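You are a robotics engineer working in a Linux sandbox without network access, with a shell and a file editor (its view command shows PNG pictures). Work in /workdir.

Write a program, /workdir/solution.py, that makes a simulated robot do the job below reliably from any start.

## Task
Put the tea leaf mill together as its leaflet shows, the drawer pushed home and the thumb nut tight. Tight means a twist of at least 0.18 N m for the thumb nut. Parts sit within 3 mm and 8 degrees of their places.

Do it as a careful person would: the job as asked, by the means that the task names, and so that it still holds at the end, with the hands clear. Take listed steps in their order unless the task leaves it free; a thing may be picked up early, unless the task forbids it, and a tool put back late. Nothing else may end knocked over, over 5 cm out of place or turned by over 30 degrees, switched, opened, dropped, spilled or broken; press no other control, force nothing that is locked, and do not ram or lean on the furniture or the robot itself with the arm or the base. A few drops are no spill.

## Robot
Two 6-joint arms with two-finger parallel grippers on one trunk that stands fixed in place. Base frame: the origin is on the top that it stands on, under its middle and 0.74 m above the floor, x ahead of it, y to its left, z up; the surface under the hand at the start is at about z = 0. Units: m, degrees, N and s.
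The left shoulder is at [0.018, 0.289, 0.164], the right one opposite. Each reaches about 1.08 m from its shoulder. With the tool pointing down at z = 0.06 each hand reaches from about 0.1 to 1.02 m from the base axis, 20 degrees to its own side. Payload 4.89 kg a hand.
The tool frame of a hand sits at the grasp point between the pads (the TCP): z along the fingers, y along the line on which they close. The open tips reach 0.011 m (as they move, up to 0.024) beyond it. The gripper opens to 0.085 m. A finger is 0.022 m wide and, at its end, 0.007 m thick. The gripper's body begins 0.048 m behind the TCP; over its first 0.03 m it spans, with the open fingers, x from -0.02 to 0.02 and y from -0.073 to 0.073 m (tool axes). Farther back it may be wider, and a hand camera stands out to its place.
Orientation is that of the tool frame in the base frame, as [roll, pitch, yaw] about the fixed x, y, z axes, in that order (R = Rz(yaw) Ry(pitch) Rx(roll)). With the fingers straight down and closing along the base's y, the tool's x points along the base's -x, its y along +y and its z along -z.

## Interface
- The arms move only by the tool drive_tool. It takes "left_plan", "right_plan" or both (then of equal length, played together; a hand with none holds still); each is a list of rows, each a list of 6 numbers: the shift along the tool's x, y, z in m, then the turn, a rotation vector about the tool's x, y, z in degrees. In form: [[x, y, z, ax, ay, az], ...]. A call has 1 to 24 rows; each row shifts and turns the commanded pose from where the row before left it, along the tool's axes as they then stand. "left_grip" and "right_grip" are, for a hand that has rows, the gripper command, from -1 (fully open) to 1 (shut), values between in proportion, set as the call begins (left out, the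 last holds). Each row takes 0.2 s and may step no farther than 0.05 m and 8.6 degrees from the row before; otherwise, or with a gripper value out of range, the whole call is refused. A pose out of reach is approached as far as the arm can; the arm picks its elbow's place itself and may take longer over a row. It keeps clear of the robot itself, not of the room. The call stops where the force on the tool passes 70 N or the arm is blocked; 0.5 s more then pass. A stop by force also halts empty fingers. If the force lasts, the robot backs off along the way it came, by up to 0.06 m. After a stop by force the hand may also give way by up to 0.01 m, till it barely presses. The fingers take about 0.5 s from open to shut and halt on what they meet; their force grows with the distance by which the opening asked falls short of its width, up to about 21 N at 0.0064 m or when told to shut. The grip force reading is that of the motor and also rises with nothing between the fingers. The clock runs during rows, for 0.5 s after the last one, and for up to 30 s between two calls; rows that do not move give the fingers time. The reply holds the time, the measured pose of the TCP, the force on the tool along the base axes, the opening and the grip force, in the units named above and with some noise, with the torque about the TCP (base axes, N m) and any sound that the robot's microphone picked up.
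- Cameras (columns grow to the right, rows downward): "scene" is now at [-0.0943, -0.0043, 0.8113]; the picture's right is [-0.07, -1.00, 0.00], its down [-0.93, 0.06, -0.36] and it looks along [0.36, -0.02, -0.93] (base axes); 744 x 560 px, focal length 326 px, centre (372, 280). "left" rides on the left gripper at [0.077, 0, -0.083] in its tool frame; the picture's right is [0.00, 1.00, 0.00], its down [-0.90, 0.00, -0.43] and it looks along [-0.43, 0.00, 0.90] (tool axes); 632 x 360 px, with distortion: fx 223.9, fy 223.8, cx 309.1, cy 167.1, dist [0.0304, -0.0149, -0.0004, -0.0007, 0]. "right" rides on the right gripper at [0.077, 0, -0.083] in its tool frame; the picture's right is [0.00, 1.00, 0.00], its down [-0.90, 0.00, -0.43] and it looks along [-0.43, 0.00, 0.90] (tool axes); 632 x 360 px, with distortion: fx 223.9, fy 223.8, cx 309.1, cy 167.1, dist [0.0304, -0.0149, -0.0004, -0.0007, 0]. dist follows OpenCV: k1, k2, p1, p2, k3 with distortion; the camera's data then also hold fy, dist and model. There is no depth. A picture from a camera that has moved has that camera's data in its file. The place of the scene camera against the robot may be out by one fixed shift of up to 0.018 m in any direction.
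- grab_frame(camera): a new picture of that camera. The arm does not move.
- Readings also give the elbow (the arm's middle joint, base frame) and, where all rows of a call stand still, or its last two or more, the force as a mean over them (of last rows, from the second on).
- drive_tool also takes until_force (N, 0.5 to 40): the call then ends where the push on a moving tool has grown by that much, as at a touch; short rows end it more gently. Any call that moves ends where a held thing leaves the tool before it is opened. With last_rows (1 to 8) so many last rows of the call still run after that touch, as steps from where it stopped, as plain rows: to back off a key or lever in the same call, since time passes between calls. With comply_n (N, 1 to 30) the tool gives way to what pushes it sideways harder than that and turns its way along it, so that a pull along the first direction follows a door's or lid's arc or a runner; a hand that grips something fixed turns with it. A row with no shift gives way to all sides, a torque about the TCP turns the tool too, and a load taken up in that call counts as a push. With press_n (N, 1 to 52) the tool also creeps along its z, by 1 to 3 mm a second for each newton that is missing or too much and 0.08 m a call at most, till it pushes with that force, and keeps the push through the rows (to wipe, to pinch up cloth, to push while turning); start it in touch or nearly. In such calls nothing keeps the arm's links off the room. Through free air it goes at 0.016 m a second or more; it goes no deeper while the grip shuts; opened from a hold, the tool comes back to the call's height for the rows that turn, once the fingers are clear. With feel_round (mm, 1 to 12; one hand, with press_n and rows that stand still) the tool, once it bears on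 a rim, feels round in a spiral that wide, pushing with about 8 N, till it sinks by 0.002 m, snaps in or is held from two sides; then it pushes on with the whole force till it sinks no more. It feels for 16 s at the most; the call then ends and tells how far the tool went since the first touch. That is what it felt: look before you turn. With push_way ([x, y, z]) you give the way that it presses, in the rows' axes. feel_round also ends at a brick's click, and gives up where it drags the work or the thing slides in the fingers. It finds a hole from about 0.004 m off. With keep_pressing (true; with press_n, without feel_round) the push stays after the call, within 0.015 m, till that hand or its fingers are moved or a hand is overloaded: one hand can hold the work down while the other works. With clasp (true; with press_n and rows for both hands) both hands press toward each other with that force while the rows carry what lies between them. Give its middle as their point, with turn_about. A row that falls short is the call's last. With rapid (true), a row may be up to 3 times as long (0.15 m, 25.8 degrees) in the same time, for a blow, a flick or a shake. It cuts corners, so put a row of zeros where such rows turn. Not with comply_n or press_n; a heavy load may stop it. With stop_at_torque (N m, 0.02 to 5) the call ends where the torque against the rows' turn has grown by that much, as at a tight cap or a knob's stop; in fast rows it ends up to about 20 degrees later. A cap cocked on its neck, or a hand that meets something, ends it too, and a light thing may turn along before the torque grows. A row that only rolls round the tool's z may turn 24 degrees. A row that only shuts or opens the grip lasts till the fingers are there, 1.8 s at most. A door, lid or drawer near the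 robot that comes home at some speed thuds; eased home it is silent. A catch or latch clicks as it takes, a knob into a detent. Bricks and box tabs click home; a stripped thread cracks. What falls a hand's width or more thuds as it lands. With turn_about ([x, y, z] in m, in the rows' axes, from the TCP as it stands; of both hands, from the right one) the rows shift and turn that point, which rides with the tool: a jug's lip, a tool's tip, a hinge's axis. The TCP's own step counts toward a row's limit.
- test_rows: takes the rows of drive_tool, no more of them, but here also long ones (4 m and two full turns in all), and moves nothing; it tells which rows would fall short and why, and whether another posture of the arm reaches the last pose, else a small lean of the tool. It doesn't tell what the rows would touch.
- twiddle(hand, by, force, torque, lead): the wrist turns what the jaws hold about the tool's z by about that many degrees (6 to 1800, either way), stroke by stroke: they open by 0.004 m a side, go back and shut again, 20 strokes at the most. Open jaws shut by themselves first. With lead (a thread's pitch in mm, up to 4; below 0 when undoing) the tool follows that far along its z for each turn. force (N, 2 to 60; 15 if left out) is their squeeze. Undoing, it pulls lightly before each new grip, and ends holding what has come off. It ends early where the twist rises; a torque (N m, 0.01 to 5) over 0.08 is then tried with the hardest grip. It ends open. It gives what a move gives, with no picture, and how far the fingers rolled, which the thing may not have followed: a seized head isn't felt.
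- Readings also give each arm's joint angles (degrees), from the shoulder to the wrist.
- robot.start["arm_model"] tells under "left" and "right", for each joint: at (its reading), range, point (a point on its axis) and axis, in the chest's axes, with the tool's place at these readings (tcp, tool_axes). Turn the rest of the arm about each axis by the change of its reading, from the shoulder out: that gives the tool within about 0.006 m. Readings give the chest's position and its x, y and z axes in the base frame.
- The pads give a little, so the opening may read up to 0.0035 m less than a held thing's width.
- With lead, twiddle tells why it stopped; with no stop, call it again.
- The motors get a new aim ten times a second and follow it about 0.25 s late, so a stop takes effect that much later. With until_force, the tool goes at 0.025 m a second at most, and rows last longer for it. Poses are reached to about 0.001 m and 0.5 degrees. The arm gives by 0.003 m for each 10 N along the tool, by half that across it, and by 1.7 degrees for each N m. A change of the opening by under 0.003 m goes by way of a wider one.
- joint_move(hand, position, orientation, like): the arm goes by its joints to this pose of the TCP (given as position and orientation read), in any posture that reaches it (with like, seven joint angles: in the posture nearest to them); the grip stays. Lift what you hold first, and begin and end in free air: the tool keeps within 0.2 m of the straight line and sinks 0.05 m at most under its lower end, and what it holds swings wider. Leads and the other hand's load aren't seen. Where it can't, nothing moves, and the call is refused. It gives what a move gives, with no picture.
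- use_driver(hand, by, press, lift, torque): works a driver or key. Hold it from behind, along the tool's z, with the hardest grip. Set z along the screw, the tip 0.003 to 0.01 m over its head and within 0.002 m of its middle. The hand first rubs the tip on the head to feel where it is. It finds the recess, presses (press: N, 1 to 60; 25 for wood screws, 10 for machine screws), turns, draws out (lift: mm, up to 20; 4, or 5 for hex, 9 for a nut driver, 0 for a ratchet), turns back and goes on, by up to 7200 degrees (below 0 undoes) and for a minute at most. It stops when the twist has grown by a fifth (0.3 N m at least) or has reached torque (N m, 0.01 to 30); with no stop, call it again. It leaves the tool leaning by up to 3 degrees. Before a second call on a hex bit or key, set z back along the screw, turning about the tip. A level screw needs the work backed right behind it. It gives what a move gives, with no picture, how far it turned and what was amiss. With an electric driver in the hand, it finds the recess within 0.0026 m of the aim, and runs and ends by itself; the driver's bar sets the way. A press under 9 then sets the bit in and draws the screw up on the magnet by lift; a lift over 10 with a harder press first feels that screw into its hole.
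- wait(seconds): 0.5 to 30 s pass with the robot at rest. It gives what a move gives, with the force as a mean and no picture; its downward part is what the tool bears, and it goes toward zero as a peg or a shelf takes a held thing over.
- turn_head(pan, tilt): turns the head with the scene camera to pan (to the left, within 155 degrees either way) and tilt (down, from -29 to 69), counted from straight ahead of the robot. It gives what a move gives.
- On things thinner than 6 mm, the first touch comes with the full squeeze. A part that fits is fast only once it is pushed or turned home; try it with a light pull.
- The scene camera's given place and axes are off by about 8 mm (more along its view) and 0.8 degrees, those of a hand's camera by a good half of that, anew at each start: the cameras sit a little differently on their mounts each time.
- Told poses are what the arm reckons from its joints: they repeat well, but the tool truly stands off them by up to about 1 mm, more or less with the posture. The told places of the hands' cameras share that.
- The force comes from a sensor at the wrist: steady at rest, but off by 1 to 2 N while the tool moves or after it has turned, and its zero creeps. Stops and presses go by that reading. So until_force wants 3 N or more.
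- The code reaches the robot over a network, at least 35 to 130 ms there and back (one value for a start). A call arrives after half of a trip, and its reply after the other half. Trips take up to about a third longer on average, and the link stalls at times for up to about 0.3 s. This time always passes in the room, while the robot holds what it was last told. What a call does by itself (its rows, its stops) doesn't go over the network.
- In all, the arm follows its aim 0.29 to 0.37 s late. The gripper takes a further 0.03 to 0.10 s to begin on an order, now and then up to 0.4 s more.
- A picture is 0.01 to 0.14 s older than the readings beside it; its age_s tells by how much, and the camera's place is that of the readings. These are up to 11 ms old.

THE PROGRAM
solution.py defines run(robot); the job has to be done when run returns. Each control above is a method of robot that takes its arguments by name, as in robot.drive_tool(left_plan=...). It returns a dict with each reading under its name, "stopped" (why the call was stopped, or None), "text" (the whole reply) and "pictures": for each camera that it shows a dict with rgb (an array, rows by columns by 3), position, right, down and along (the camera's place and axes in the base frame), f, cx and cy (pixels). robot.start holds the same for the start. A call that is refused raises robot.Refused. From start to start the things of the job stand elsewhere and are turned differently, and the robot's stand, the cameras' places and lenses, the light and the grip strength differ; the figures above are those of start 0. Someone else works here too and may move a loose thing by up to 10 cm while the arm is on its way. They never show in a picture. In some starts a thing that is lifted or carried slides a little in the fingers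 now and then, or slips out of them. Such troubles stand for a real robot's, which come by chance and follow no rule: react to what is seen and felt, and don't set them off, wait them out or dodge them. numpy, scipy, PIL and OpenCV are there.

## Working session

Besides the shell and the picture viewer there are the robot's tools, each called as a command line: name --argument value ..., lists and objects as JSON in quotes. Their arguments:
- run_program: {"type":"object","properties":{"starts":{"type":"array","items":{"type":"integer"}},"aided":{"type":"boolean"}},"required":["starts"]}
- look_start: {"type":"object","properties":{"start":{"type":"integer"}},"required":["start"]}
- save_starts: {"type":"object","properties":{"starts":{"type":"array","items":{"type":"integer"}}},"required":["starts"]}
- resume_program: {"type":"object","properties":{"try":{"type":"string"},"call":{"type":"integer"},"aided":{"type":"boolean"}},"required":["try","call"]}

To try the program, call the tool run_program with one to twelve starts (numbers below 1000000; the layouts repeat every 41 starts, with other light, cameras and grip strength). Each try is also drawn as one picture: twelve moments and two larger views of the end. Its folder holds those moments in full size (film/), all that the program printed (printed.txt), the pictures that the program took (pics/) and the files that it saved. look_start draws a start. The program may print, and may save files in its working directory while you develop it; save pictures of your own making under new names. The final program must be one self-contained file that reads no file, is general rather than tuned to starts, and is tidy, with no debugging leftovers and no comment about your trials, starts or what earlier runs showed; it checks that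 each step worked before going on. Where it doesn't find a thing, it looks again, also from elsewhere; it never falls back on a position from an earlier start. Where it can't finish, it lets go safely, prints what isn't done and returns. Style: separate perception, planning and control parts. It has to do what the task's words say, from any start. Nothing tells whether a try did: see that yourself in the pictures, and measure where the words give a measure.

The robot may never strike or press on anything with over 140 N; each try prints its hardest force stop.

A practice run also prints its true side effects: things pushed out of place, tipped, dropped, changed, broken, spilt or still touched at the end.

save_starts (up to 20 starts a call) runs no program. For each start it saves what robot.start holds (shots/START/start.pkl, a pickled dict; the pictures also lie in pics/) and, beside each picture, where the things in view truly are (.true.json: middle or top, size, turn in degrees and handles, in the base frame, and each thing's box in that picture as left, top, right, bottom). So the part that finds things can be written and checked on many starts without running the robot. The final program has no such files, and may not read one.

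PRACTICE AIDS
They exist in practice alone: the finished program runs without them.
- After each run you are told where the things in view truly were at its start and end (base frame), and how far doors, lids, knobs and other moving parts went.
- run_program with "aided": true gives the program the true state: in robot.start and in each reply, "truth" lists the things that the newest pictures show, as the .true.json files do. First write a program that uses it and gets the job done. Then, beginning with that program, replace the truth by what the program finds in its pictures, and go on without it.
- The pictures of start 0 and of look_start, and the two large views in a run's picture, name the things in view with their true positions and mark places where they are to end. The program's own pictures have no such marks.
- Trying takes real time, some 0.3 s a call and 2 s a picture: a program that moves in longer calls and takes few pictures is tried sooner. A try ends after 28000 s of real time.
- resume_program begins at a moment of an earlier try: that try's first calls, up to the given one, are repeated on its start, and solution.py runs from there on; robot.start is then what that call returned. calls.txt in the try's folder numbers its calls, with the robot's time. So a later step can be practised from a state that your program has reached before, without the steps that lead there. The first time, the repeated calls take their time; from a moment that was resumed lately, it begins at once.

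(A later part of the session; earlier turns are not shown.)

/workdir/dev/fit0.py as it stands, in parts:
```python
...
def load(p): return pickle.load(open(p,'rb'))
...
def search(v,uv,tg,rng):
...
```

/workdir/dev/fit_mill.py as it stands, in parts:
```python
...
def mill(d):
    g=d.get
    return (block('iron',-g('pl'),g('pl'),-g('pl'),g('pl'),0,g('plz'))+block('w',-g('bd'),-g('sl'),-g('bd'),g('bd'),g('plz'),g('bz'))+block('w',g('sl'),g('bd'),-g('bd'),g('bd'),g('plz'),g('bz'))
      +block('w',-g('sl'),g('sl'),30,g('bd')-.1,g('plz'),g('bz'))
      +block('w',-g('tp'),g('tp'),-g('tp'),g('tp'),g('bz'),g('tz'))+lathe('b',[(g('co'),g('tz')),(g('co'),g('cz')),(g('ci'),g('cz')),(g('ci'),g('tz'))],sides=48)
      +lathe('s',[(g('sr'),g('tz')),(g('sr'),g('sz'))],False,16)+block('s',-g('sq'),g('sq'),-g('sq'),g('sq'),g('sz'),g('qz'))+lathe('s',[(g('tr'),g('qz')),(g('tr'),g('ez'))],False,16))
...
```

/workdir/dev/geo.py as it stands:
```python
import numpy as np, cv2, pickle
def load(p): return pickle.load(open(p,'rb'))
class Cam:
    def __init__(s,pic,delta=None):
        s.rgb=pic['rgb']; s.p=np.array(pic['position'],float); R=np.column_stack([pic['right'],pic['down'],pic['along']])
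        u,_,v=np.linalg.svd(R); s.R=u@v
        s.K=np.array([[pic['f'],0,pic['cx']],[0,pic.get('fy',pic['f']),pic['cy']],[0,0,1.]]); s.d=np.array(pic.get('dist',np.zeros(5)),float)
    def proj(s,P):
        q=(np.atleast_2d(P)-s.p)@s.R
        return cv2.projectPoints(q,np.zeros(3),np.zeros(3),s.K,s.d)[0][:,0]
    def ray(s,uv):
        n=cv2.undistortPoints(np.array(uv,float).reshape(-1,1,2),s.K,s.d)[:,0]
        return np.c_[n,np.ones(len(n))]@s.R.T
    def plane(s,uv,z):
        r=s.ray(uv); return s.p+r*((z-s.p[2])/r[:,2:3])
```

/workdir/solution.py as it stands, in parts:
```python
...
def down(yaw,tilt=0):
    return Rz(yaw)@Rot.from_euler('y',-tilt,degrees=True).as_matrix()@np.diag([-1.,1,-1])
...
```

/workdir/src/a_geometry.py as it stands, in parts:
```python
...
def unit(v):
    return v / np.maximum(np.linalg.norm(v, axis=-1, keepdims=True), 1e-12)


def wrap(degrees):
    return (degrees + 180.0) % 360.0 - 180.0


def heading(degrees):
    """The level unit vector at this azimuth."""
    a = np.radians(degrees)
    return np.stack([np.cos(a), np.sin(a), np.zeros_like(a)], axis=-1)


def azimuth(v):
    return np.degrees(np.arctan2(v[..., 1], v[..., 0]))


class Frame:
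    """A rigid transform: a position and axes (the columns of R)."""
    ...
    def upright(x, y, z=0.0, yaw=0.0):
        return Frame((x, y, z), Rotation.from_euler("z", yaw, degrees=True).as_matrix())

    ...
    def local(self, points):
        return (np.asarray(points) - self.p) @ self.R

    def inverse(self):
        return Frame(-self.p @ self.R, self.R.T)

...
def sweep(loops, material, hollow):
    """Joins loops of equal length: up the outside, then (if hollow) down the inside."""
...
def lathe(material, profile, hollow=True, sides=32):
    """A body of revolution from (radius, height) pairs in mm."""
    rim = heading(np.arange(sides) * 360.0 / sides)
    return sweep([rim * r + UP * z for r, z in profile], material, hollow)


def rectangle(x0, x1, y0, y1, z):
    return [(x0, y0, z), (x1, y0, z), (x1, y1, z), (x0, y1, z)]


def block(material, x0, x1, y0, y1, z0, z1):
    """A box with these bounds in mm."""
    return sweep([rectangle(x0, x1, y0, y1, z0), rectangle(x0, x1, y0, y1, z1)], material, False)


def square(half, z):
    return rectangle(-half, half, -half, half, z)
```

View /workdir/m.png

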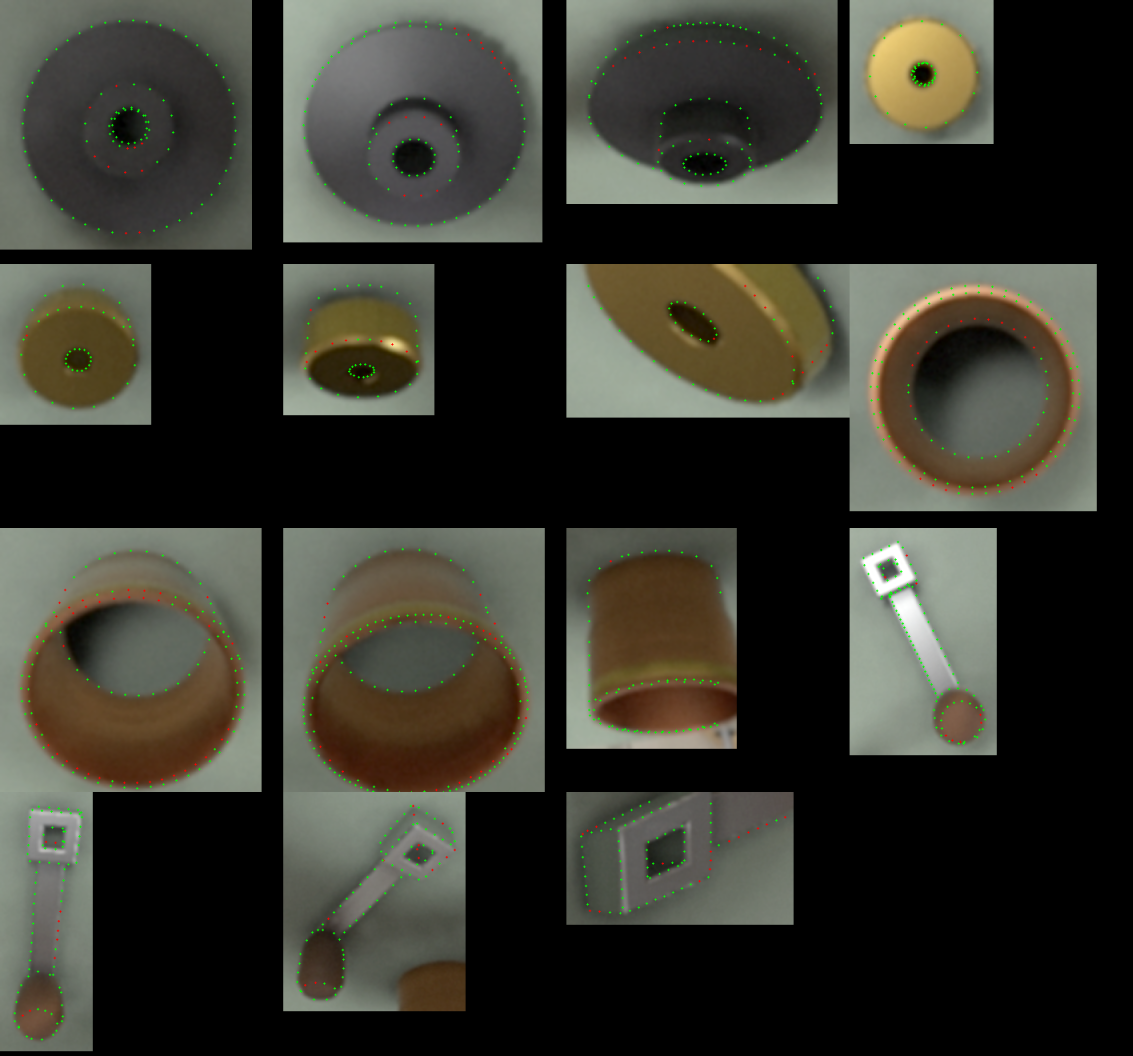

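```bash
cd /workdir; cat > src/b_parts.py <<'E'


# =============================================================================
# The things of the job (lengths of shapes in mm, all others in m)
# =============================================================================


@dataclass(frozen=True, eq=False)
class Part:
    """A loose part. Its frame lies in its foot, z up as it is fitted."""

    name: str
    shape: Shape
    seat: tuple  # its place in the mill's frame
    width: float  # between the fingers
    grip: tuple  # where the finger tips go, in its frame
    grip_yaws: tuple = ()  # of the tool against the part; none for a round part

    @property
    def round(self):
        return not self.grip_yaws

    @property
    def height(self):
        return float(self.shape.vertices[:, 2].max())

    @property
    def middle(self):
        return (self.shape.vertices.min(axis=0) + self.shape.vertices.max(axis=0)) / 2

    @property
    def radius(self):
        return float(np.linalg.norm((self.shape.vertices - self.middle)[:, :2], axis=1).max())


FACING_FRONT = Rotation.from_euler("x", 90, degrees=True).as_matrix()

# The drawer's slot opens toward the mill's -y; the crank is to point along its +x.
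MILL = (
    block("iron", -65.5, 65.5, -65.5, 65.5, 0, 11.5)
    + block("walnut", -52.6, -29.1, -52.6, 52.6, 11.5, 50.8)
    + block("walnut", 29.1, 52.6, -52.6, 52.6, 11.5, 50.8)
    + block("walnut", -29.1, 29.1, 30, 52.5, 11.5, 50.8)
    + block("walnut", -55.1, 55.1, -55.1, 55.1, 50.8, 75)
    + lathe("brass", [(32.9, 75), (32.9, 81.4), (25.5, 81.4), (25.5, 75)], sides=48)
    + lathe("steel", [(5.1, 75), (5.1, 148)], hollow=False, sides=16)
    + block("steel", -3.7, 3.7, -3.7, 3.7, 148, 158)
    + lathe("steel", [(2.8, 158), (2.8, 170)], hollow=False, sides=16)
)
SPINDLE_TIP = 0.170

DRAWER = Part(
    "powder drawer",
    sweep([rectangle(-28, 28, -40, 40, 0), rectangle(-28, 28, -40, 40, 34),
           rectangle(-24, 24, -36, 36, 34), rectangle(-24, 24, -36, 36, 4)], "beech", False)
    + lathe("brass", [(3.5, 40), (3.5, 49), (7, 51), (7, 61)], False, 16).at(Frame((0, 0, 0.017), FACING_FRONT)),
    seat=(0, -0.012, 0.012), width=0.056, grip=(0, -0.027, 0.008), grip_yaws=(90,))
CONE = Part(
    "burr cone",
    lathe("ceramic", [(16, 0), (16, 9), (10, 26), (5.5, 26), (5.5, 0)]),
    seat=(0, 0, 0.075), width=0.032, grip=(0, 0, 0.002))
RING = Part(
    "burr ring",
    lathe("iron", [(24, 0), (24, 20), (19.5, 20), (19.5, 0)]),
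    seat=(0, 0, 0.075), width=0.048, grip=(0, 0, 0.008))
HOPPER = Part(
    "copper hopper",
    lathe("copper", [(27, 0), (27, 19), (29, 46), (29, 50), (27, 50), (25.5, 19), (25.5, 0)]),
    seat=(0, 0, 0.081), width=0.058, grip=(0, 0, 0.025))
LID = Part(
    "hopper lid",
    lathe("iron", [(24, 0), (24, 5.5), (29, 5.5), (29, 9.5), (11, 12), (11, 22.8), (5.3, 22.8), (5.3, 0)]),
    seat=(0, 0, 0.1255), width=0.022, grip=(0, 0, 0.014))
CRANK = Part(
    "mill crank",
    sweep([square(10, 0), square(10, 10.6), square(4.1, 10.6), square(4.1, 0)], "steel", True)
    + block("steel", 10, 76, -5.9, 5.9, 1, 5.3)
    + lathe("walnut", [(7.6, 6.2), (10.5, 15.5), (10.5, 30), (7.5, 35)], False, 16).at(Frame((0.072, 0, 0))),
    seat=(0, 0, 0.148), width=0.020, grip=(0, 0, 0.002), grip_yaws=(0, 180))
NUT = Part(
    "thumb nut",
    lathe("brass", [(7, 0), (7, 4), (13.4, 4), (13.4, 15), (2.9, 15), (2.9, 0)]),
    seat=(0, 0, 0.158), width=0.027, grip=(0, 0, 0.005))

STEPS = (DRAWER, CONE, RING, HOPPER, LID, CRANK, NUT)  # in the leaflet's order

# The leaflet leans back from its foot line: x points behind it, y along the line.
LEAFLET_HALF_WIDTH, LEAFLET_TOP, LEAFLET_LEAN, LEAFLET_DEPTH = 0.21, 0.265, 0.134, 0.193

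FULL_OPENING = 0.085


def tip_reach(opening):
    """How far the finger tips reach beyond the TCP."""
    return float(np.interp(opening, [0.0, 0.018, 0.030, 0.042, 0.055, 0.068, 0.085],
                           [0.0240, 0.0242, 0.0235, 0.0222, 0.0200, 0.0166, 0.0109]))


@dataclass
class World:
    """What is known of the room. Places are frames in the robot's base frame."""

    wall: float = 0.52  # y of the wall along the table's left edge
    table: tuple = (-0.05, 0.70, -0.50, 0.50)  # x from, x to, y from, y to
    leaflet: Frame = None
    mill: Frame = None
    loose: dict = field(default_factory=dict)  # part: its place on the table
    fitted: list = field(default_factory=list)

    def seat(self, part):
        return self.mill * Frame(part.seat)
E
cat > src/d_planning.py <<'E'


# =============================================================================
# Planning
#
# A hand's state is [x, y, z, yaw, tilt]: the TCP, and the tool turned from
# straight down. The camera is on the side opposite to the yaw, and a positive
# tilt lowers it. The yaw is not wrapped, so it tells how the wrist is wound.
# =============================================================================


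def tool_axes(states):
    """The tool's axes, as columns, for an array of states."""
    ahead, side = heading(states[..., 3]), heading(states[..., 3] + 90)
    tilt = np.radians(states[..., 4:5])
    return np.stack([-ahead * np.cos(tilt) - UP * np.sin(tilt), side,
                     ahead * np.sin(tilt) - UP * np.cos(tilt)], axis=-1)


def tool_frame(state):
    return Frame(state[:3], tool_axes(np.asarray(state, float)))


def shifted(state, shift):
    return np.asarray(state, float) + np.r_[shift, 0.0, 0.0]


def between(a, b, step=0.012, turn=4.0):
    """States on the straight way from a to b, both included."""
    count = max(np.linalg.norm(b[:3] - a[:3]) / step, np.linalg.norm(b[3:] - a[3:]) / turn)
    return np.linspace(a, b, int(np.ceil(count)) + 1)


def segment_distance(points, a, b):
    along = np.sum((points - a) * (b - a), axis=-1, keepdims=True) / np.sum((b - a) ** 2, axis=-1, keepdims=True)
    return np.linalg.norm(points - a - np.clip(along, 0, 1) * (b - a), axis=-1)


def box_distance(points, low, high):
    out = np.maximum(np.asarray(low) - points, points - np.asarray(high))
    return np.linalg.norm(np.maximum(out, 0), axis=-1) + np.minimum(out.max(axis=-1), 0)


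def leaflet_distance(points):
    x, y, z = np.moveaxis(points, -1, 0)
    front = unit(np.array([-LEAFLET_TOP, LEAFLET_LEAN]))
    back = unit(np.array([LEAFLET_TOP, LEAFLET_DEPTH - LEAFLET_LEAN]))
    profile = np.max([front[0] * x + front[1] * z, back[0] * (x - LEAFLET_DEPTH) + back[1] * z,
                      z - LEAFLET_TOP], axis=0)
    beside = np.abs(y) - LEAFLET_HALF_WIDTH
    return np.hypot(np.maximum(profile, 0), np.maximum(beside, 0)) + np.minimum(np.maximum(profile, beside), 0)


def part_distance(part, points):
    """From points in a part's frame to its bounding cylinder or box."""
    if part.round:
        rim = np.hypot(points[..., 0], points[..., 1])
        return box_distance(np.stack([rim, points[..., 2]], axis=-1), (-1, 0), (part.radius, part.height))
    return box_distance(points, part.shape.vertices.min(axis=0), part.shape.vertices.max(axis=0))


def hand_balls(opening):
    """Balls [x, y, z, radius] that cover the fingers, the gripper and its camera, in the tool frame."""
    tip, half = tip_reach(opening), opening / 2
    balls = [(0, 0, z, 0.041) for z in (-0.105, -0.14, -0.175, -0.21)]
    balls += [(-0.038, 0, -0.1, 0.022), (0.055, 0, -0.105, 0.02), (0.084, 0, -0.097, 0.028)]
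    for s in (-1, 1):
        balls += [(x, s * (half + 0.0035), tip - z, 0.005) for x in (-0.007, 0.007) for z in (0.005, 0.014)]
        balls += [(0, s * (half + 0.006), tip - 0.028, 0.013), (0, s * (half + 0.008), tip - 0.048, 0.018),
                  (0, s * (0.04 + 0.18 * opening), -0.062, 0.02), (0, s * 0.02, -0.07, 0.022)]
    return np.array(balls)


def load_balls(part, in_tool):
    """Balls that cover a held part, in the tool frame."""
    low, high = part.shape.vertices.min(axis=0), part.shape.vertices.max(axis=0)
    if part.round:
        radius = min(part.radius, part.height / 2)
        ring = heading(np.arange(0, 360, 45)) * (part.radius - radius) + part.middle
        return np.c_[in_tool(ring), np.full(len(ring), radius * 1.15)]
    radius = (high - low).min() / 2
    grid = itertools.product(*(np.linspace(a + radius, b - radius, int(np.ceil((b - a) / radius / 1.5 - 0.3)))
                               for a, b in zip(low, high)))
    centres = in_tool(list(grid))
    return np.c_[centres, np.full(len(centres), radius * 1.15)]


class Linkage:
    """One arm's links, in the elbow-up posture that it starts in."""

    def __init__(self, model, chest):
        self.base, shoulder, _, elbow, wrist, knuckle, _ = np.array(model["point"]) + chest
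        tcp, pointing = np.array(model["tcp"]) + chest, np.array(model["tool_axes"])[2]
        inward = unit(shoulder - self.base)
        self.side = np.sign(self.base[1])
        self.upper_offset, self.fore_offset, self.tool_offset = (np.array([shoulder, elbow, knuckle]) - self.base) @ inward
        self.upper = np.linalg.norm(np.cross(elbow - shoulder, inward))
        self.fore = np.linalg.norm(wrist - elbow)
        self.tool = (tcp - knuckle) @ pointing
        self.link = np.linalg.norm(tcp - self.tool * pointing - knuckle)
        self.limits = np.delete(model["range"], 2, axis=0)

    def solve(self, states):
        """The joints' slack (degrees; below 0 out of reach) and the links, as (end, end, radius) by name."""
        axes = tool_axes(states)
        pointing = axes[..., 2]
        corner = states[:, :3] - self.tool * pointing
        out = corner - self.base
        span = np.maximum(np.hypot(out[:, 0], out[:, 1]), 1e-6)
        swing = azimuth(out) + self.side * np.degrees(np.arcsin(np.minimum(self.tool_offset / span, 1)))
        ahead, inward = heading(swing), heading(swing - 90 * self.side)
        link = unit(np.cross(inward, pointing)) * self.side
        knuckle = corner - self.link * link
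        reach, rise = np.sum((knuckle - self.base) * ahead, axis=1), knuckle[:, 2] - self.base[2]
        far = np.hypot(reach, rise)
        bend = np.arccos(np.clip((far**2 - self.upper**2 - self.fore**2) / (2 * self.upper * self.fore), -1, 1))
        lean = np.arctan2(reach, rise) - np.arctan2(self.fore * np.sin(bend), self.upper + self.fore * np.cos(bend))
        nod = lean + bend + np.arctan2(link[:, 2], np.sum(link * ahead, axis=1))
        splay = np.degrees(np.arccos(np.clip(np.sum(inward * pointing, axis=1), -1, 1)))
        roll = np.degrees(np.arctan2(np.sum(link * axes[..., 1], axis=1), np.sum(link * -axes[..., 0], axis=1)))
        roll = states[:, 3] - swing + wrap(-roll - states[:, 3] + swing)
        joints = np.c_[-self.side * swing, np.degrees(np.c_[lean, bend, nod]), splay, self.side * roll]
        slack = np.minimum(joints - self.limits[:, 0], self.limits[:, 1] - joints).min(axis=1)
        slack = np.min([slack, np.degrees(bend) - 8, 58 - np.abs(splay - 90),
                        (span - self.tool_offset - 0.025) * 1000], axis=0)
        shoulder = self.base + self.upper_offset * inward
        elbow = shoulder + self.upper * (ahead * np.sin(lean)[:, None] + UP * np.cos(lean)[:, None])
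        step = (self.upper_offset - self.fore_offset) * inward
        wrist = knuckle - (self.tool_offset - self.fore_offset) * inward
        base = np.broadcast_to(self.base, shoulder.shape)
        links = {"base": (base * (1, 1, 0), base + 0.02 * UP, 0.063),
                 "shoulder": (base + 0.038 * inward, shoulder + 0.02 * inward, 0.06),
                 "upper arm": (shoulder, elbow, 0.051),
                 "elbow": (elbow + 0.01 * inward, elbow - step + 0.012 * inward, 0.057),
                 "forearm": (elbow - step, wrist, 0.04),
                 "wrist": (wrist - 0.02 * inward, knuckle, 0.041),
                 "knuckle": (knuckle - 0.01 * link, corner + 0.01 * link, 0.041),
                 "hand": (corner - 0.02 * pointing, corner + 0.13 * pointing, 0.041)}
        return slack, links

    def unwound(self, state):
        """The same pose, with the yaw at which the wrist is within half a turn of its middle."""
        state = np.array(state, float)
        out = state[:3] - self.tool * tool_axes(state)[:, 2] - self.base
        lead = np.degrees(np.arcsin(min(self.tool_offset / max(np.hypot(*out[:2]), 1e-6), 1)))
        swing = azimuth(out) + self.side * lead
        state[3] = swing + wrap(state[3] - swing)
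        return state


MAST = [(np.array(a), np.array(b), radius) for a, b, radius in (
    ((0.0, 0, 0.0), (0.0, 0, 0.06), 0.062),
    ((0.035, 0, 0.11), (-0.09, 0, 0.11), 0.045),
    ((-0.03, 0, 0.1), (-0.03, 0, 0.75), 0.03),
    ((-0.07, -0.05, 0.82), (-0.07, 0.05, 0.82), 0.08))]


class Space:
    """The room for one hand's moves, with the other arm standing still.

    Gaps are what is left beyond the margins, so any gap of 0 or more will do.
    """

    ROBOT_MARGIN = 0.012
    WALL_MARGIN = 0.012
    CRUISE_MARGIN = 0.02
    CLOSE_MARGIN = 0.003
    CRUISE_FLOOR = 0.06  # over all loose parts, wherever they are

    def __init__(self, world, linkage, balls, other_linkage, other_state):
        self.world, self.linkage, self.balls = world, linkage, balls
        self.others = list(MAST)
        if other_state is not None:
            links = other_linkage.solve(other_state[None])[1]
            self.others += [(a[0], b[0], radius) for a, b, radius in links.values()]
            hand = tool_frame(other_state)
            self.others += [(*hand([(0, -0.04, -0.05), (0, 0.04, -0.05)]), 0.04),
                            (*hand([(0, -0.04, -0.01), (0, 0.04, -0.01)]), 0.025),
                            (*hand([(0, 0, -0.1), (0.084, 0, -0.097)]), 0.03)]

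    def gaps(self, states, close=False, touching=()):
        """The gap at each state; close work may go low, and among the things it is touching."""
        states = np.atleast_2d(states)
        slack, links = self.linkage.solve(states)
        hand = states[:, None, :3] + np.einsum("nij,bj->nbi", tool_axes(states), self.balls[:, :3])
        points, radii = [hand], [self.balls[:, 3]]
        for name, count in (("hand", 2), ("knuckle", 4), ("wrist", 4), ("forearm", 10),
                            ("elbow", 4), ("upper arm", 10), ("shoulder", 4)):
            a, b, radius = links[name]
            points.append(np.linspace(a, b, count, axis=1))
            radii.append(np.full(count, radius))
        points, radii = np.concatenate(points, axis=1), np.concatenate(radii)
        held, outer = len(self.balls), len(self.balls) + 6

        def least(distances, margin, count=None):
            return (distances - radii[:count]).min(axis=1) - margin

        gaps = [(slack - 3) / 300, least(self.world.wall - points[..., 1], self.WALL_MARGIN)]
        gaps += [least(segment_distance(points, a, b) - radius, self.ROBOT_MARGIN) for a, b, radius in self.others]
        for name, count in (("base", outer), ("shoulder", outer), ("upper arm", outer), ("forearm", held - 0)):
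            a, b, radius = links[name]
            distances = segment_distance(points[:, :count], a[:, None], b[:, None]) - radius
            gaps.append(least(distances, self.ROBOT_MARGIN, count))
        margin = self.CLOSE_MARGIN if close else self.CRUISE_MARGIN
        if self.world.leaflet is not None:
            gaps.append(least(leaflet_distance(self.world.leaflet.local(points)), margin + 0.007))
        if self.world.mill is not None and MILL not in touching:
            gaps.append(least(self._mill_distance(self.world.mill.local(points)), margin))
        if close:
            gaps.append(least(hand[:, :7, 2], 0.008, 7))
            gaps += [least(part_distance(part, place.local(hand)), margin, held)
                     for part, place in self.world.loose.items() if part not in touching]
        else:
            gaps.append(least(hand[..., 2], self.CRUISE_FLOOR, held))
        return np.min(gaps, axis=0)

    def _mill_distance(self, points):
        distances = [box_distance(points, (-0.066, -0.066, 0), (0.066, 0.066, 0.012)),
                     box_distance(points, (-0.056, -0.056, 0), (0.056, 0.056, 0.081)),
                     segment_distance(points, UP * 0.08, UP * (SPINDLE_TIP - 0.004)) - 0.005]
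        distances += [part_distance(part, points - part.seat) for part in self.world.fitted]
        return np.min(distances, axis=0)

    def route(self, start, goal, tries=250):
        """The corners of a clear way from start to goal, or None."""
        bar = min(0.0, self.gaps([start, goal]).min()) - 0.001

        def clear(a, b):
            return self.gaps(between(a, b)).min() >= bar

        def length(a, b):
            return max(np.linalg.norm(b[:3] - a[:3]), np.linalg.norm(b[3:] - a[3:]) / 300)

        if clear(start, goal):
            return [goal]
        for height in (max(start[2], goal[2]), 0.25, 0.29, 0.35):
            way = [start, *(np.r_[s[:2], max(s[2], height), s[3:]] for s in (start, goal)), goal]
            if all(clear(a, b) for a, b in zip(way, way[1:])):
                return self._shorten(way, clear)
        random = np.random.default_rng(0)
        trees = ([[start]], [[goal]])
        for attempt in range(tries):
            near = (start, goal)[attempt % 2] + random.normal(0, (0.08, 0.08, 0.05, 25, 8), (12, 5))
            far = random.uniform((0.1, -0.5, 0.12, min(start[3], goal[3]) - 40, 0),
                                 (0.55, 0.5, 0.42, max(start[3], goal[3]) + 40, 0), (12, 5))
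            samples = near if attempt % 3 else far
            for sample in samples[self.gaps(samples) >= bar][:1]:
                joined = []
                for tree in trees:
                    nearest = sorted(tree, key=lambda way: length(way[-1], sample))[:3]
                    way = next((way for way in nearest if clear(way[-1], sample)), None)
                    if way is not None:
                        tree.append(way + [sample])
                        joined.append(way)
                if len(joined) == 2:
                    return self._shorten(joined[0] + [sample] + joined[1][::-1], clear)
        return None

    @staticmethod
    def _shorten(way, clear):
        corners, at = [], 0
        while at < len(way) - 1:
            at = next((k for k in range(len(way) - 1, at + 1, -1) if clear(way[at], way[k])), at + 1)
            corners.append(way[at])
        return corners
E
cat > dev/build.py <<'E'
import sys,glob
parts=sorted(glob.glob('/workdir/src/[a-z]_*.py'))
src=''.join(open(p).read() for p in parts)
open('/workdir/dev/sol.py','w').write(src)
if len(sys.argv)>1:
    extra=''.join('\n\n'+open(a).read() for a in sys.argv[1:] if a!='final')
    open('/workdir/solution.py','w').write(src+extra)
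E
python3 dev/build.py; cat > dev/t_kin.py <<'E'
from sol import *
import pickle,time
d=pickle.load(open('shots/0/start.pkl','rb'))
L={h:Linkage(d['arm_model'][h],np.array(d['chest position'])) for h in('left','right')}
print(vars(L['left']))
import glob
for f in glob.glob('runs/007_start0/*.pkl')+glob.glob('runs/005_start0/ring*.pkl'):
    l=pickle.load(open(f,'rb'))['last']; h='left' if 'ring' in f else 'right'
    R=Rotation.from_euler('xyz',l[h+'_orientation'],degrees=True).as_matrix()
    if abs(R[2,1])>0.02: continue
    yaw=azimuth(R[:,1])-90; tilt=np.degrees(np.arctan2(R[:,2]@heading(yaw),-R[2,2]))
    s=L[h].unwound(np.r_[l[h+'_position'],yaw,tilt])
    import sys
    def tr(fr,ev,arg):
        if ev=='return' and fr.f_code.co_name=='solve': print(np.round(s,2),np.round(fr.f_locals['joints'][0]-np.delete(l[h+'_joint angles'],2),1))
        return tr
    sys.settrace(tr); L[h].solve(s[None]); sys.settrace(None)
E
python3 dev/t_kin.py
```

```text
{'base': array([0.06  , 0.42  , 0.1639]), 'side': np.float64(1.0), 'upper_offset': np.float64(0.13794556897559265), 'fore_offset': np.float64(0.007040675588295554), 'tool_offset': np.float64(0.13412681637692672), 'upper': np.float64(0.4250465843731253), 'fore': np.float64(0.3919888901486878), 'tool': np.float64(0.24202374), 'link': np.float64(0.0999742528850945), 'limits': array([[-170.,  170.],
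       [ -95.,  112.],
       [   2.,  164.],
       [ -66.,  273.],
       [-170.,  170.],
       [-175.,  175.]])}
[ 2.5000e-01 -3.0000e-02  1.9000e-01  1.2814e+02  5.5000e+01] [-0.   0.  -0.1 -0.1 -0.  -0. ]
[ 2.800e-01 -6.000e-02  8.000e-02  1.282e+02  3.000e+01] [-0.  -0.   0.  -0.  -0.   0.1]
[ 0.51 -0.33  0.36 -0.1  -0.  ] [ 0.   0.   0.   0.  -0.1  0. ]
[ 2.40e-01 -1.00e-02  2.10e-01  3.79e+01  1.00e-01] [-0.  0. -0. -0.  0. -0.]
[ 0.25  0.1   0.3  90.2   0.  ] [-0.1  0.  -0.  -0.2 -0.2 -0.1]
[ 2.40e-01 -1.00e-02  2.10e-01  1.28e+02 -0.00e+00] [-0.  -0.1  0.1  0.2  0.  -0. ]
[ 0.18  0.14  0.28 98.04 13.9 ] [-0.4  0.1 -0.4 -0.8 -0.9 -0.2]
[ 2.6000e-01 -4.0000e-02  1.5000e-01  1.2814e+02  5.5100e+01] [ 0.  -0.   0.  -0.2 -0.  -0. ]
[ 2.900e-01 -8.000e-02  1.000e-01  1.282e+02  4.510e+01] [ 0.  -0.1  0.   0.   0.   0.1]
[ 2.700e-01 -5.000e-02  1.200e-01  1.281e+02 -1.000e-01] [ 0.   0.  -0.1 -0.2 -0.   0. ]
[ 2.4e-01 -1.0e-02  2.1e-01 -5.2e+01  2.0e-01] [ 0.1  0.  -0.   0.  -0.   0.1]
[ 2.400e-01 -1.000e-02  2.100e-01  2.081e+02  1.000e-01] [-0.1 -0.2  0.2  0.1 -0.2 -0.1]
[ 0.29  0.23  0.06  0.18 16.3 ] [-0.3 -0.2  0.1 -0.  -0.3 -0.2]
[0.3  0.23 0.06 0.1  0.1 ] [0. 0. 0. 0. 0. 0.]
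[  0.32   0.23   0.06   0.14 -25.3 ] [ 0.  -0.  -0.1  0.   0.   0.1]
```

```bash
cd /workdir; cat > dev/truth.py <<'E'
from sol import *
import pickle,json
def load(p): return pickle.load(open(p,'rb'))
BYNAME={p.name:p for p in STEPS}
def true_place(th):
    c=np.array(th['centre']); n=th['name']
    F=Frame.upright(c[0],c[1],th['foot_top_z'][0],th['yaw'])
    if n=='leaflet': return Frame.upright(c[0],c[1],0,th['yaw']+90)*Frame((-0.0965,0,0))
    if n=='powder drawer': return F*Frame((0,0.0105,0))
    if n=='mill crank': return F*Frame((-0.0365,0,0))
    return F
def true_world(things):
    w=World()
    for th in things:
        if th['name']=='leaflet': w.leaflet=true_place(th)
        elif th['name']=='leaf mill base': w.mill=true_place(th)
        else: w.loose[BYNAME[th['name']]]=true_place(th)
    return w
def shot_things(s):
    T={}
    for c in('scene','left','right'):
        for th in json.load(open(f'/workdir/shots/{s}/pics/000_{c}.true.json'))['things']: T[th['name']]=th
    return list(T.values())
E
cat > dev/edges.py <<'E'
import sys,json; sys.path.insert(0,'dev')
from geo import *
out={}
for s in range(40):
    d=load(f'shots/{s}/start.pkl')
    c=Cam(d['pictures']['left']); im=cv2.GaussianBlur(c.rgb.astype(np.float32)+4,(0,0),1)
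    xs=np.arange(0.45,0.7,0.004); ys=np.arange(0.42,0.9,0.002)
    X,Y=np.meshgrid(xs,ys,indexing='ij'); P=np.c_[X.ravel(),Y.ravel(),0*X.ravel()]
    uv=c.proj(P).reshape(X.shape+(2,)).astype(np.float32)
    r=cv2.remap(im,uv[...,0],uv[...,1],cv2.INTER_LINEAR)[...,1]+1
    p=np.log(r); g=np.median(p[:,:-6]-p[:,6:],axis=0); out[s]=round(float(ys[3+g.argmax()]),3)
print(out); json.dump(out,open('dev/edges.json','w'))
E
python3 dev/edges.py
cat > dev/feas.py <<'E'
from truth import *
edges=json.load(open('dev/edges.json'))
d=load('shots/0/start.pkl')
L={h:Linkage(d['arm_model'][h],np.array(d['chest position'])) for h in('left','right')}
def polar(h,swing,reach,z):
    k=L[h]; sw=swing*k.side; p=k.base+reach*heading(sw)+k.tool_offset*heading(sw-90*k.side); return np.array([p[0],p[1],z,sw,0])
PARK={'left':[(0,0.5,0.5),(15,0.38,0.55),(30,0.3,0.55),(45,.25,.55),(-75,0.23,0.71)],'right':[(0,0.5,0.5),(45,0.42,0.45),(80,0.35,0.45)]}
short=dict(zip(STEPS,'DCRHLKN'))
for s in range(40):
    w=true_world(shot_things(s)); w.wall=round(edges[str(s)]*20)/20+0.02
    if w.wall>0.75: w.wall=0.52
    okp={h:[polar(h,*p) for p in PARK[h] if Space(w,L[h],hand_balls(0.085),None,None).gaps(polar(h,*p))[0]>=0] for h in L}
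    line=''
    for part,place in w.loose.items():
        res=[]
        for h,o in(('right','left'),('left','right')):
            best=[]
            for pk in okp[o]:
                sp=Space(w,L[h],hand_balls(min(0.085,part.width+0.022)),L[o],pk)
                g=place(part.grip)+UP*tip_reach(part.width)
                yaws=np.arange(0,360,10) if part.round else place.yaw+np.array(part.grip_yaws)
                S=np.array([L[h].unwound([*g,y,0]) for y in yaws])
                gp=np.min([sp.gaps(S+[0,0,dz,0,0],True,(part,)) for dz in(0,0.03,0.06,0.085)],axis=0)
                best.append(gp.max())
            res.append(''.join('+' if b>=0 else '-' for b in best))
        if '-' in res[0]: line+=' %s R%s L%s'%(short[part],*res)
    res=[]
    for h,o in(('right','left'),('left','right')):
        it=Frame.upright(0,0,0,90)*Frame(R=np.diag([-1,1,-1.])); it.p=np.array(DRAWER.grip)+UP*0.02
        sp=Space(w,L[h],np.vstack([hand_balls(0.056),load_balls(DRAWER,it.inverse())]),L[o],okp[o][0])
        p=w.mill(np.array([0,-0.066-0.04+0.008,0.014])+it.p)
        S=L[h].unwound([*p,w.mill.yaw+90,0])
        res.append(min(sp.gaps(S+[0,0,dz,0,0],True,(DRAWER,MILL))[0] for dz in(0,0.04,0.08)))
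    print(s,'wall %.2f'%w.wall,len(okp['left']),'slot R%d L%d'%(res[0]*1000,res[1]*1000),line)
E
python3 dev/feas.py
```

```text
{0: 0.546, 1: 0.552, 2: 0.694, 3: 0.702, 4: 0.6, 5: 0.556, 6: 0.592, 7: 0.596, 8: 0.55, 9: 0.708, 10: 0.542, 11: 0.594, 12: 0.602, 13: 0.594, 14: 0.482, 15: 0.502, 16: 0.55, 17: 0.496, 18: 0.45, 19: 0.6, 20: 0.604, 21: 0.486, 22: 0.6, 23: 0.706, 24: 0.698, 25: 0.592, 26: 0.696, 27: 0.502, 28: 0.6, 29: 0.698, 30: 0.502, 31: 0.696, 32: 0.506, 33: 0.508, 34: 0.494, 35: 0.596, 36: 0.498, 37: 0.706, 38: 0.6, 39: 0.548}
0 wall 0.57 2 slot R35 L-23  D R-- L---
1 wall 0.57 2 slot R43 L64  N R-- L+--
2 wall 0.72 4 slot R-1 L-1  D R---- L--- L R---- L---
3 wall 0.72 4 slot R14 L14  D R---- L+++ H R---- L---
4 wall 0.62 4 slot R70 L70  C R---- L--- K R---- L---
5 wall 0.57 2 slot R46 L46  D R-- L--- L R-- L+--
6 wall 0.62 4 slot R-14 L-14  D R---- L--- R R---- L--- L R---- L--+ N R---- L---
7 wall 0.62 4 slot R-32 L-32  R R++-- L--- H R---- L--+
8 wall 0.57 2 slot R21 L-25 
9 wall 0.72 4 slot R-2 L12  C R---- L--- K R---- L--- N R---- L---
10 wall 0.57 2 slot R30 L26  D R-- L--- L R-- L--- K R-- L-++
11 wall 0.62 4 slot R39 L39  C R--+- L--- H R---- L--- K R---- L+--
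12 wall 0.62 4 slot R69 L70  H R---- L+-- N R---- L---
13 wall 0.62 4 slot R-6 L-18  H R---- L+--
14 wall 0.52 1 slot R-10 L-10  D R- L--- N R- L-++
15 wall 0.52 1 slot R26 L-7  D R- L--- C R- L--- L R- L+--
16 wall 0.57 2 slot R-52 L-52 
17 wall 0.52 1 slot R30 L30 Traceback (most recent call last):
  File "/workdir/dev/feas.py", line 30, in <module>
    sp=Space(w,L[h],np.vstack([hand_balls(0.056),load_balls(DRAWER,it.inverse())]),L[o],okp[o][0])
                                                                                        ~~~~~~^^^
IndexError: list index out of range
```

```bash
cd /workdir; cat > dev/x_probe.py <<'E'
import pickle,re
def run(robot):
    st=robot.start
    rng=np.random.default_rng(1)
    def meas(r,h): return Frame(r[h+'_position'],Rotation.from_euler('xyz',r[h+'_orientation'],degrees=True).as_matrix())
    def row(a,b):
        d=a.inverse()*b; return [float(v) for v in [*d.p,*Rotation.from_matrix(d.R).as_rotvec(degrees=True)]]
    def go(h,s,r):
        a=meas(r,h); s0=np.r_[a.p,wrap(a.yaw+180),0]; S=between(s0,np.array(s,float),0.04,8); F=[a]+[tool_frame(x) for x in S[1:]]
        return robot.drive_tool(**{h+'_plan':[row(p,q) for p,q in zip(F,F[1:])]})
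    r=go('left',[0.56,0.286,0.5,0,0],st); r=go('right',[0.42,-0.2,0.3,20,0],r)
    print(r['text'])
    out=[]
    for i in range(420):
        h='right'; a=meas(r,h); kind=i%3
        z=rng.choice([0.03,0.05,0.08,0.12,0.2,0.3]); yaw=rng.uniform(-110,190); tilt=rng.choice([0,0,-35,-45,15]) if z>0.02 else 0
        if kind==0:
            p0=[rng.uniform(.3,.4),rng.uniform(-.15,.2)]; p1=[rng.uniform(-.06,.04),rng.uniform(-.2,.2)]
        elif kind==1:
            p0=[rng.uniform(.4,.45),rng.uniform(-.45,-.1)]; p1=[rng.uniform(.0,.1),rng.uniform(-.45,-.2)]; yaw=rng.uniform(-140,150)
        else:
            p0=[rng.uniform(.35,.45),rng.uniform(0,.3)]; p1=[rng.uniform(0,.1),rng.uniform(.15,.5)]
        s0=np.array([*p0,z,yaw,tilt]); s1=np.array([*p1,z,yaw,tilt]); sm=(np.array([0.42,-0.2,0.3,20,0])+s0)/2
        F=[a,tool_frame(sm),tool_frame(s0),tool_frame(s1)]
        t=robot.test_rows(right_plan=[row(p,q) for p,q in zip(F,F[1:])])['text']
        out.append((kind,s0,s1,t))
    pickle.dump(out,open('probe.pkl','wb'))
    r=go('right',[0.3,-0.12,0.25,20,0],r)
E
python3 dev/build.py dev/x_probe.py
```

```text
(no output)
```

run_program --starts '[2]'

```text
start 2: the program ran to its end; ended at 28 s after 423 calls; force stops 0; side effects: none; picture: runs/008_start2/film.png
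truly, at the start (base frame, m): leaf mill base middle [0.326, 0.04, 0.085], turned -108.0 degrees; powder drawer middle [0.156, 0.242, 0.017], turned 135.0 degrees; burr cone middle [0.404, 0.258, 0.013], turned 159.0 degrees; burr ring middle [0.303, 0.32, 0.01], turned 107.0 degrees; copper hopper middle [0.285, -0.162, 0.025], turned 157.0 degrees; hopper lid middle [0.097, -0.266, 0.011], turned -49.0 degrees; mill crank middle [0.167, 0.009, 0.018], turned -88.0 degrees; thumb nut middle [0.384, -0.14, 0.008], turned 111.0 degrees; leaflet middle [0.594, 0.205, 0.133], turned -90.0 degrees
truly, at the end (base frame, m): leaf mill base middle [0.326, 0.04, 0.085], turned -108.0 degrees; powder drawer middle [0.156, 0.242, 0.017], turned 135.0 degrees; burr cone middle [0.404, 0.258, 0.013], turned 159.0 degrees; burr ring middle [0.303, 0.32, 0.01], turned 107.0 degrees; copper hopper middle [0.285, -0.162, 0.025], turned 157.0 degrees; hopper lid middle [0.097, -0.266, 0.011], turned -49.0 degrees; mill crank middle [0.167, 0.009, 0.018], turned -88.0 degrees; thumb nut middle [0.384, -0.14, 0.008], turned 111.0 degrees; leaflet middle [0.594, 0.205, 0.133], turned -90.0 degrees
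t: 3.2
left_position: [0.5592, 0.2859, 0.5004]
left_orientation: [-180.0, -0.1, 179.8]
left_force: [0.5, 0.3, -0.2]
left_moment: [-0.05, 0.08, -0.01]
left_opening: 0.0853
left_gripper_force: 0.1
left_joint angles: [0.0, 5.4, 0.0, 61.2, 66.5, 90.0, -0.2]
left_elbow: [0.1003, 0.4133, 0.5871]
right_position: [0.4197, -0.2004, 0.2993]
right_orientation: [179.9, 0.1, -159.9]
right_force: [1.5, 1.3, 0.7]
right_moment: [-0.15, 0.23, -0.01]
right_opening: 0.0853
right_gripper_force: 0.1
right_joint angles: [12.8, -12.4, 0.0, 108.0, 95.7, 89.9, -7.3]
right_elbow: [-0.0312, -0.4328, 0.5788]
right joints allow a turn about the tool's z of: [180.0, -160.0]
chest position: [-0.0001, -0.0001, 0.164]
chest axes: [[1.0, -0.0001, 0.0], [0.0001, 1.0, 0.0], [0.0, 0.0, 1.0]]
head pan, tilt: [4.9, 65.3]
```

```bash
cd /workdir; cat > dev/probe_an.py <<'E'
from truth import *
import re,glob,collections
d=load('shots/2/start.pkl')
L={h:Linkage(d['arm_model'][h],np.array(d['chest position'])) for h in('left','right')}
P=load(glob.glob('runs/*/probe.pkl')[0])
print(collections.Counter(re.sub(r'[\d.]+ (m|degrees)','',t)[:120] for *_,t in P).most_common(14))
E
python3 dev/probe_an.py
```

```text
[("right hand would fall short: row 3 (row 3: the arm would meet the robot's body; short by  and ; no clear posture reaches", 182), ('right hand would fall short: row 3 (row 3: the arm would meet the other arm; short by  and ; no clear posture reaches th', 146), ('every row is in reach', 61), ("right hand would fall short: row 3 (row 3: the arm would meet the robot's body; short by  and ; another posture of the a", 13), ('right hand would fall short: row 2, 3 (row 2: joint 3 at its end (1 is at the shoulder); short by  and ; no clear postur', 6), ("right hand would fall short: row 3 (row 3: the arm can't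 take that pose from this posture; short by  and ; no clear post", 4), ('right hand would fall short: row 3 (row 3: the arm would meet the other arm; short by  and ; another posture of the arm ', 3), ('right hand would fall short: row 3 (row 3: joint 6 at its end (1 is at the shoulder); short by  and ; no clear posture r', 2), ('right hand would fall short: row 2, 3 (row 2: the arm would meet the other arm; short by  and ; no clear posture reaches', 1), ('right hand would fall short: row 3 (row 3: joint 6 at its end (1 is at the shoulder); short by  and ; another posture of', 1), ('right hand would fall short: row 3 (row 3: joint 3 at its end (1 is at the shoulder); short by  and ; no clear posture r', 1)]
```

```bash
cd /workdir; cat > dev/probe_an.py <<'E'
from truth import *
import re,glob,collections
d=load('shots/2/start.pkl')
L={h:Linkage(d['arm_model'][h],np.array(d['chest position'])) for h in('left','right')}
P=load(glob.glob('runs/*/probe.pkl')[0])
other=np.array([0.5592,0.2859,0.5004,0,0])
def pairs(S):
    k=L['right']; slack,links=k.solve(S); B=hand_balls(0.085)
    hand=S[:,None,:3]+np.einsum("nij,bj->nbi",tool_axes(S),B[:,:3])
    G={'body':(hand[:,:4],B[:4,3]),'back':(hand[:,4:5],B[4:5,3]),'cam':(hand[:,5:7],B[5:7,3]),'fing':(hand[:,7:],B[7:,3])}
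    for n in('hand','knuckle','wrist','forearm','elbow','upper arm','shoulder'):
        a,b,r=links[n]; G[n]=(np.linspace(a,b,10,axis=1),np.full(10,r))
    O={'mast%d'%i:m for i,m in enumerate(MAST)}
    for n,(a,b,r) in L['left'].solve(other[None])[1].items(): O['o_'+n]=(a[0],b[0],r)
    out={}
    for g,(p,r) in G.items():
        for o,(a,b,rr) in O.items(): out[g,o]=(segment_distance(p,a,b)-rr-r).min(1)
        if g in('body','back','cam','fing','hand','knuckle'):
            for n in('base','shoulder','upper arm','forearm'):
                a,b,rr=links[n]; out[g,n]=(segment_distance(p,a[:,None],b[:,None])-rr-r).min(1)
    return out,slack
res=collections.defaultdict(list); passed=collections.defaultdict(list)
for kind,s0,s1,t in P:
    m=re.search(r'\(row 3: (.*?); short by ([\d.]+) m',t)
    if t.startswith('every'): s=s1
    elif m: s=s1+(s0-s1)*float(m.group(2))/np.linalg.norm((s1-s0)[:3])
    else: continue
    out,sl=pairs(s[None]); k=min(out,key=lambda k:out[k][0])
    if m and 'meet' in m.group(1): res[k].append((out[k][0],s))
    out,sl=pairs(between(s0,s)); k=min(out,key=lambda k:out[k].min()); passed[k].append(out[k].min())
for k,v in sorted(res.items(),key=lambda kv:-len(kv[1])):
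    x=np.array([a for a,_ in v])*1000
    print(k,len(v),'at stop: pct',np.round(np.percentile(x,[0,25,50,75,100])),'worst',np.round(v[x.argmax()][1],2), 'passed min %d'%(1000*min(passed.get(k,[9]))))
if __name__=='__main__':
  for k in[('fing','mast0'),('fing','mast1'),('body','mast1'),('cam','mast1'),('body','mast2')]:
    print(k,[(round(a*1000),*np.round(s[:3]*1000).astype(int).tolist()) for a,s in res[k][:10]])
E
python3 dev/probe_an.py
```

```text
('fing', 'shoulder') 39 at stop: pct [11. 21. 26. 30. 33.] worst [  0.31  -0.37   0.12 -87.77 -35.  ] passed min 11
('knuckle', 'upper arm') 37 at stop: pct [33. 39. 40. 41. 44.] worst [ 1.10e-01 -9.00e-02  2.00e-01 -9.94e+01 -4.50e+01] passed min 32
('cam', 'o_shoulder') 33 at stop: pct [-5.  4.  9. 12. 38.] worst [ 1.80e-01  3.50e-01  3.00e-02 -7.73e+01 -4.50e+01] passed min -5
('fing', 'o_shoulder') 24 at stop: pct [ 3. 14. 21. 25. 36.] worst [2.000e-01 2.400e-01 3.000e-02 5.428e+01 0.000e+00] passed min 2
('cam', 'shoulder') 23 at stop: pct [-3.  8. 10. 19. 38.] worst [ 2.800e-01 -3.500e-01  5.000e-02 -5.991e+01  0.000e+00] passed min -3
('fing', 'mast1') 23 at stop: pct [-55. -38. -32. -23.   1.] worst [ 2.000e-02 -9.000e-02  1.200e-01 -4.988e+01 -4.500e+01] passed min -54
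('knuckle', 'mast2') 21 at stop: pct [-64. -44. -35. -19.  24.] worst [ 1.000e-01  6.000e-02  3.000e-01 -8.676e+01  1.500e+01] passed min -63
('knuckle', 'o_upper arm') 20 at stop: pct [-7.  1. 10. 20. 37.] worst [ 0.25  0.35  0.3  79.55 15.  ] passed min -6
('elbow', 'mast2') 15 at stop: pct [-80. -54. -31.  -5.  25.] worst [ 2.6000e-01 -3.9000e-01  8.0000e-02  1.0824e+02  1.5000e+01] passed min -79
('cam', 'o_upper arm') 14 at stop: pct [-18.   7.  15.  16.  37.] worst [  0.25   0.14   0.3  -42.88  15.  ] passed min -18
('fing', 'o_upper arm') 13 at stop: pct [-1.  8. 24. 30. 34.] worst [   0.24    0.27    0.3  -101.45    0.  ] passed min -1
('fing', 'mast2') 9 at stop: pct [-27. -14. -11. -10.  -2.] worst [3.0000e-02 3.0000e-02 2.0000e-01 1.5296e+02 1.5000e+01] passed min -27
('back', 'o_shoulder') 8 at stop: pct [ 6. 16. 18. 21. 27.] worst [1.5000e-01 1.7000e-01 1.2000e-01 1.6035e+02 0.0000e+00] passed min 5
('fing', 'mast0') 7 at stop: pct [-16. -14.  -8.  -7.  24.] worst [ 1.40e-01 -1.00e-02  5.00e-02 -7.14e+01 -4.50e+01] passed min -15
('hand', 'o_upper arm') 6 at stop: pct [ 3.  3.  5. 10. 40.] worst [ 2.100e-01  1.000e-02  3.000e-01  9.603e+01 -4.500e+01] passed min 2
('knuckle', 'o_elbow') 6 at stop: pct [33. 34. 38. 40. 41.] worst [  0.17   0.15   0.3  143.5    0.  ] passed min 33
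('cam', 'forearm') 5 at stop: pct [20. 28. 37. 38. 39.] worst [ 2.0000e-01  1.0000e-02  3.0000e-01  1.2674e+02 -3.5000e+01] passed min 19
('fing', 'base') 4 at stop: pct [17. 19. 26. 33. 36.] worst [ 1.800e-01 -3.500e-01  8.000e-02  8.767e+01 -3.500e+01] passed min 17
('hand', 'o_elbow') 4 at stop: pct [33. 33. 33. 33. 35.] worst [  0.21   0.2    0.3  120.63   0.  ] passed min 32
('hand', 'mast2') 4 at stop: pct [-29. -25. -23. -22. -21.] worst [ 1.5000e-01 -7.0000e-02  8.0000e-02  1.6779e+02 -3.5000e+01] passed min -29
('wrist', 'o_upper arm') 3 at stop: pct [ 8.  8.  8. 15. 23.] worst [ 2.100e-01  2.600e-01  5.000e-02 -9.658e+01  1.500e+01] passed min 7
('cam', 'mast1') 3 at stop: pct [-36. -32. -27. -23. -20.] worst [  0.1   -0.09   0.08 -30.99  15.  ] passed min -35
('wrist', 'mast2') 3 at stop: pct [-64. -56. -47. -30. -13.] worst [ 2.2000e-01  4.0000e-02  5.0000e-02  1.6484e+02 -4.5000e+01] passed min -64
('back', 'shoulder') 3 at stop: pct [26. 26. 27. 28. 29.] worst [ 2.2000e-01 -3.0000e-01  8.0000e-02  1.4426e+02  0.0000e+00] passed min 25
('cam', 'mast2') 3 at stop: pct [-31. -24. -16. -14. -12.] worst [ 9.000e-02 -2.000e-02  8.000e-02 -2.393e+01  0.000e+00] passed min -35
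('knuckle', 'shoulder') 2 at stop: pct [39. 39. 39. 40. 40.] worst [ 4.0000e-01 -3.7000e-01  5.0000e-02  1.3946e+02 -4.5000e+01] passed min 38
('knuckle', 'mast1') 2 at stop: pct [-14. -13. -12. -11. -10.] worst [ 2.3000e-01  1.8000e-01  3.0000e-02  1.8957e+02 -4.5000e+01] passed min -18
('body', 'mast1') 2 at stop: pct [-27. -26. -25. -24. -23.] worst [ 1.6000e-01 -5.0000e-02  3.0000e-02  1.5126e+02 -3.5000e+01] passed min -27
('back', 'mast2') 1 at stop: pct [-24. -24. -24. -24. -24.] worst [ 3.000e-02 -1.000e-02  2.000e-01  1.441e+02  0.000e+00] passed min -23
('knuckle', 'o_shoulder') 1 at stop: pct [18. 18. 18. 18. 18.] worst [ 2.1000e-01  1.0000e-01  3.0000e-02  1.5536e+02 -3.5000e+01] passed min 18
('hand', 'o_hand') 1 at stop: pct [16. 16. 16. 16. 16.] worst [  0.44   0.29   0.3  138.27  15.  ] passed min 15
('hand', 'mast1') 1 at stop: pct [-9. -9. -9. -9. -9.] worst [ 2.2000e-01 -4.0000e-02  3.0000e-02  1.6798e+02 -4.5000e+01] passed min -9
('back', 'mast1') 1 at stop: pct [-34. -34. -34. -34. -34.] worst [ 5.0000e-02 -5.0000e-02  3.0000e-02  1.3923e+02  0.0000e+00] passed min -33
('body', 'o_shoulder') 1 at stop: pct [22. 22. 22. 22. 22.] worst [ 0.18  0.19  0.05 14.81 15.  ] passed min 21
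('knuckle', 'forearm') 1 at stop: pct [46. 46. 46. 46. 46.] worst [ 2.100e-01  2.000e-02  3.000e-01  9.752e+01 -3.500e+01] passed min 46
('back', 'o_upper arm') 1 at stop: pct [7. 7. 7. 7. 7.] worst [  0.19   0.27   0.2  188.38   0.  ] passed min 6
('fing', 'mast0') [(24, 135, -12, 50), (-7, 102, -8, 30), (-16, 79, -67, 30), (-12, 33, -107, 30), (-15, -9, -85, 30), (-7, 36, 82, 30), (-8, 70, -32, 50)]
('fing', 'mast1') [(-21, 74, 48, 120), (-35, 100, 34, 50), (-37, 70, -1, 120), (-32, 64, -42, 50), (-41, 70, 20, 80), (-29, 109, -14, 30), (-55, 89, 7, 80), (-2, 42, -56, 120), (-46, 79, -6, 120), (-39, 35, 35, 120)]
('body', 'mast1') [(-23, 156, -53, 30), (-27, 70, -12, 50)]
('cam', 'mast1') [(-27, 124, 1, 80), (-36, 70, 70, 50), (-20, 96, -88, 80)]
('body', 'mast2') []
```

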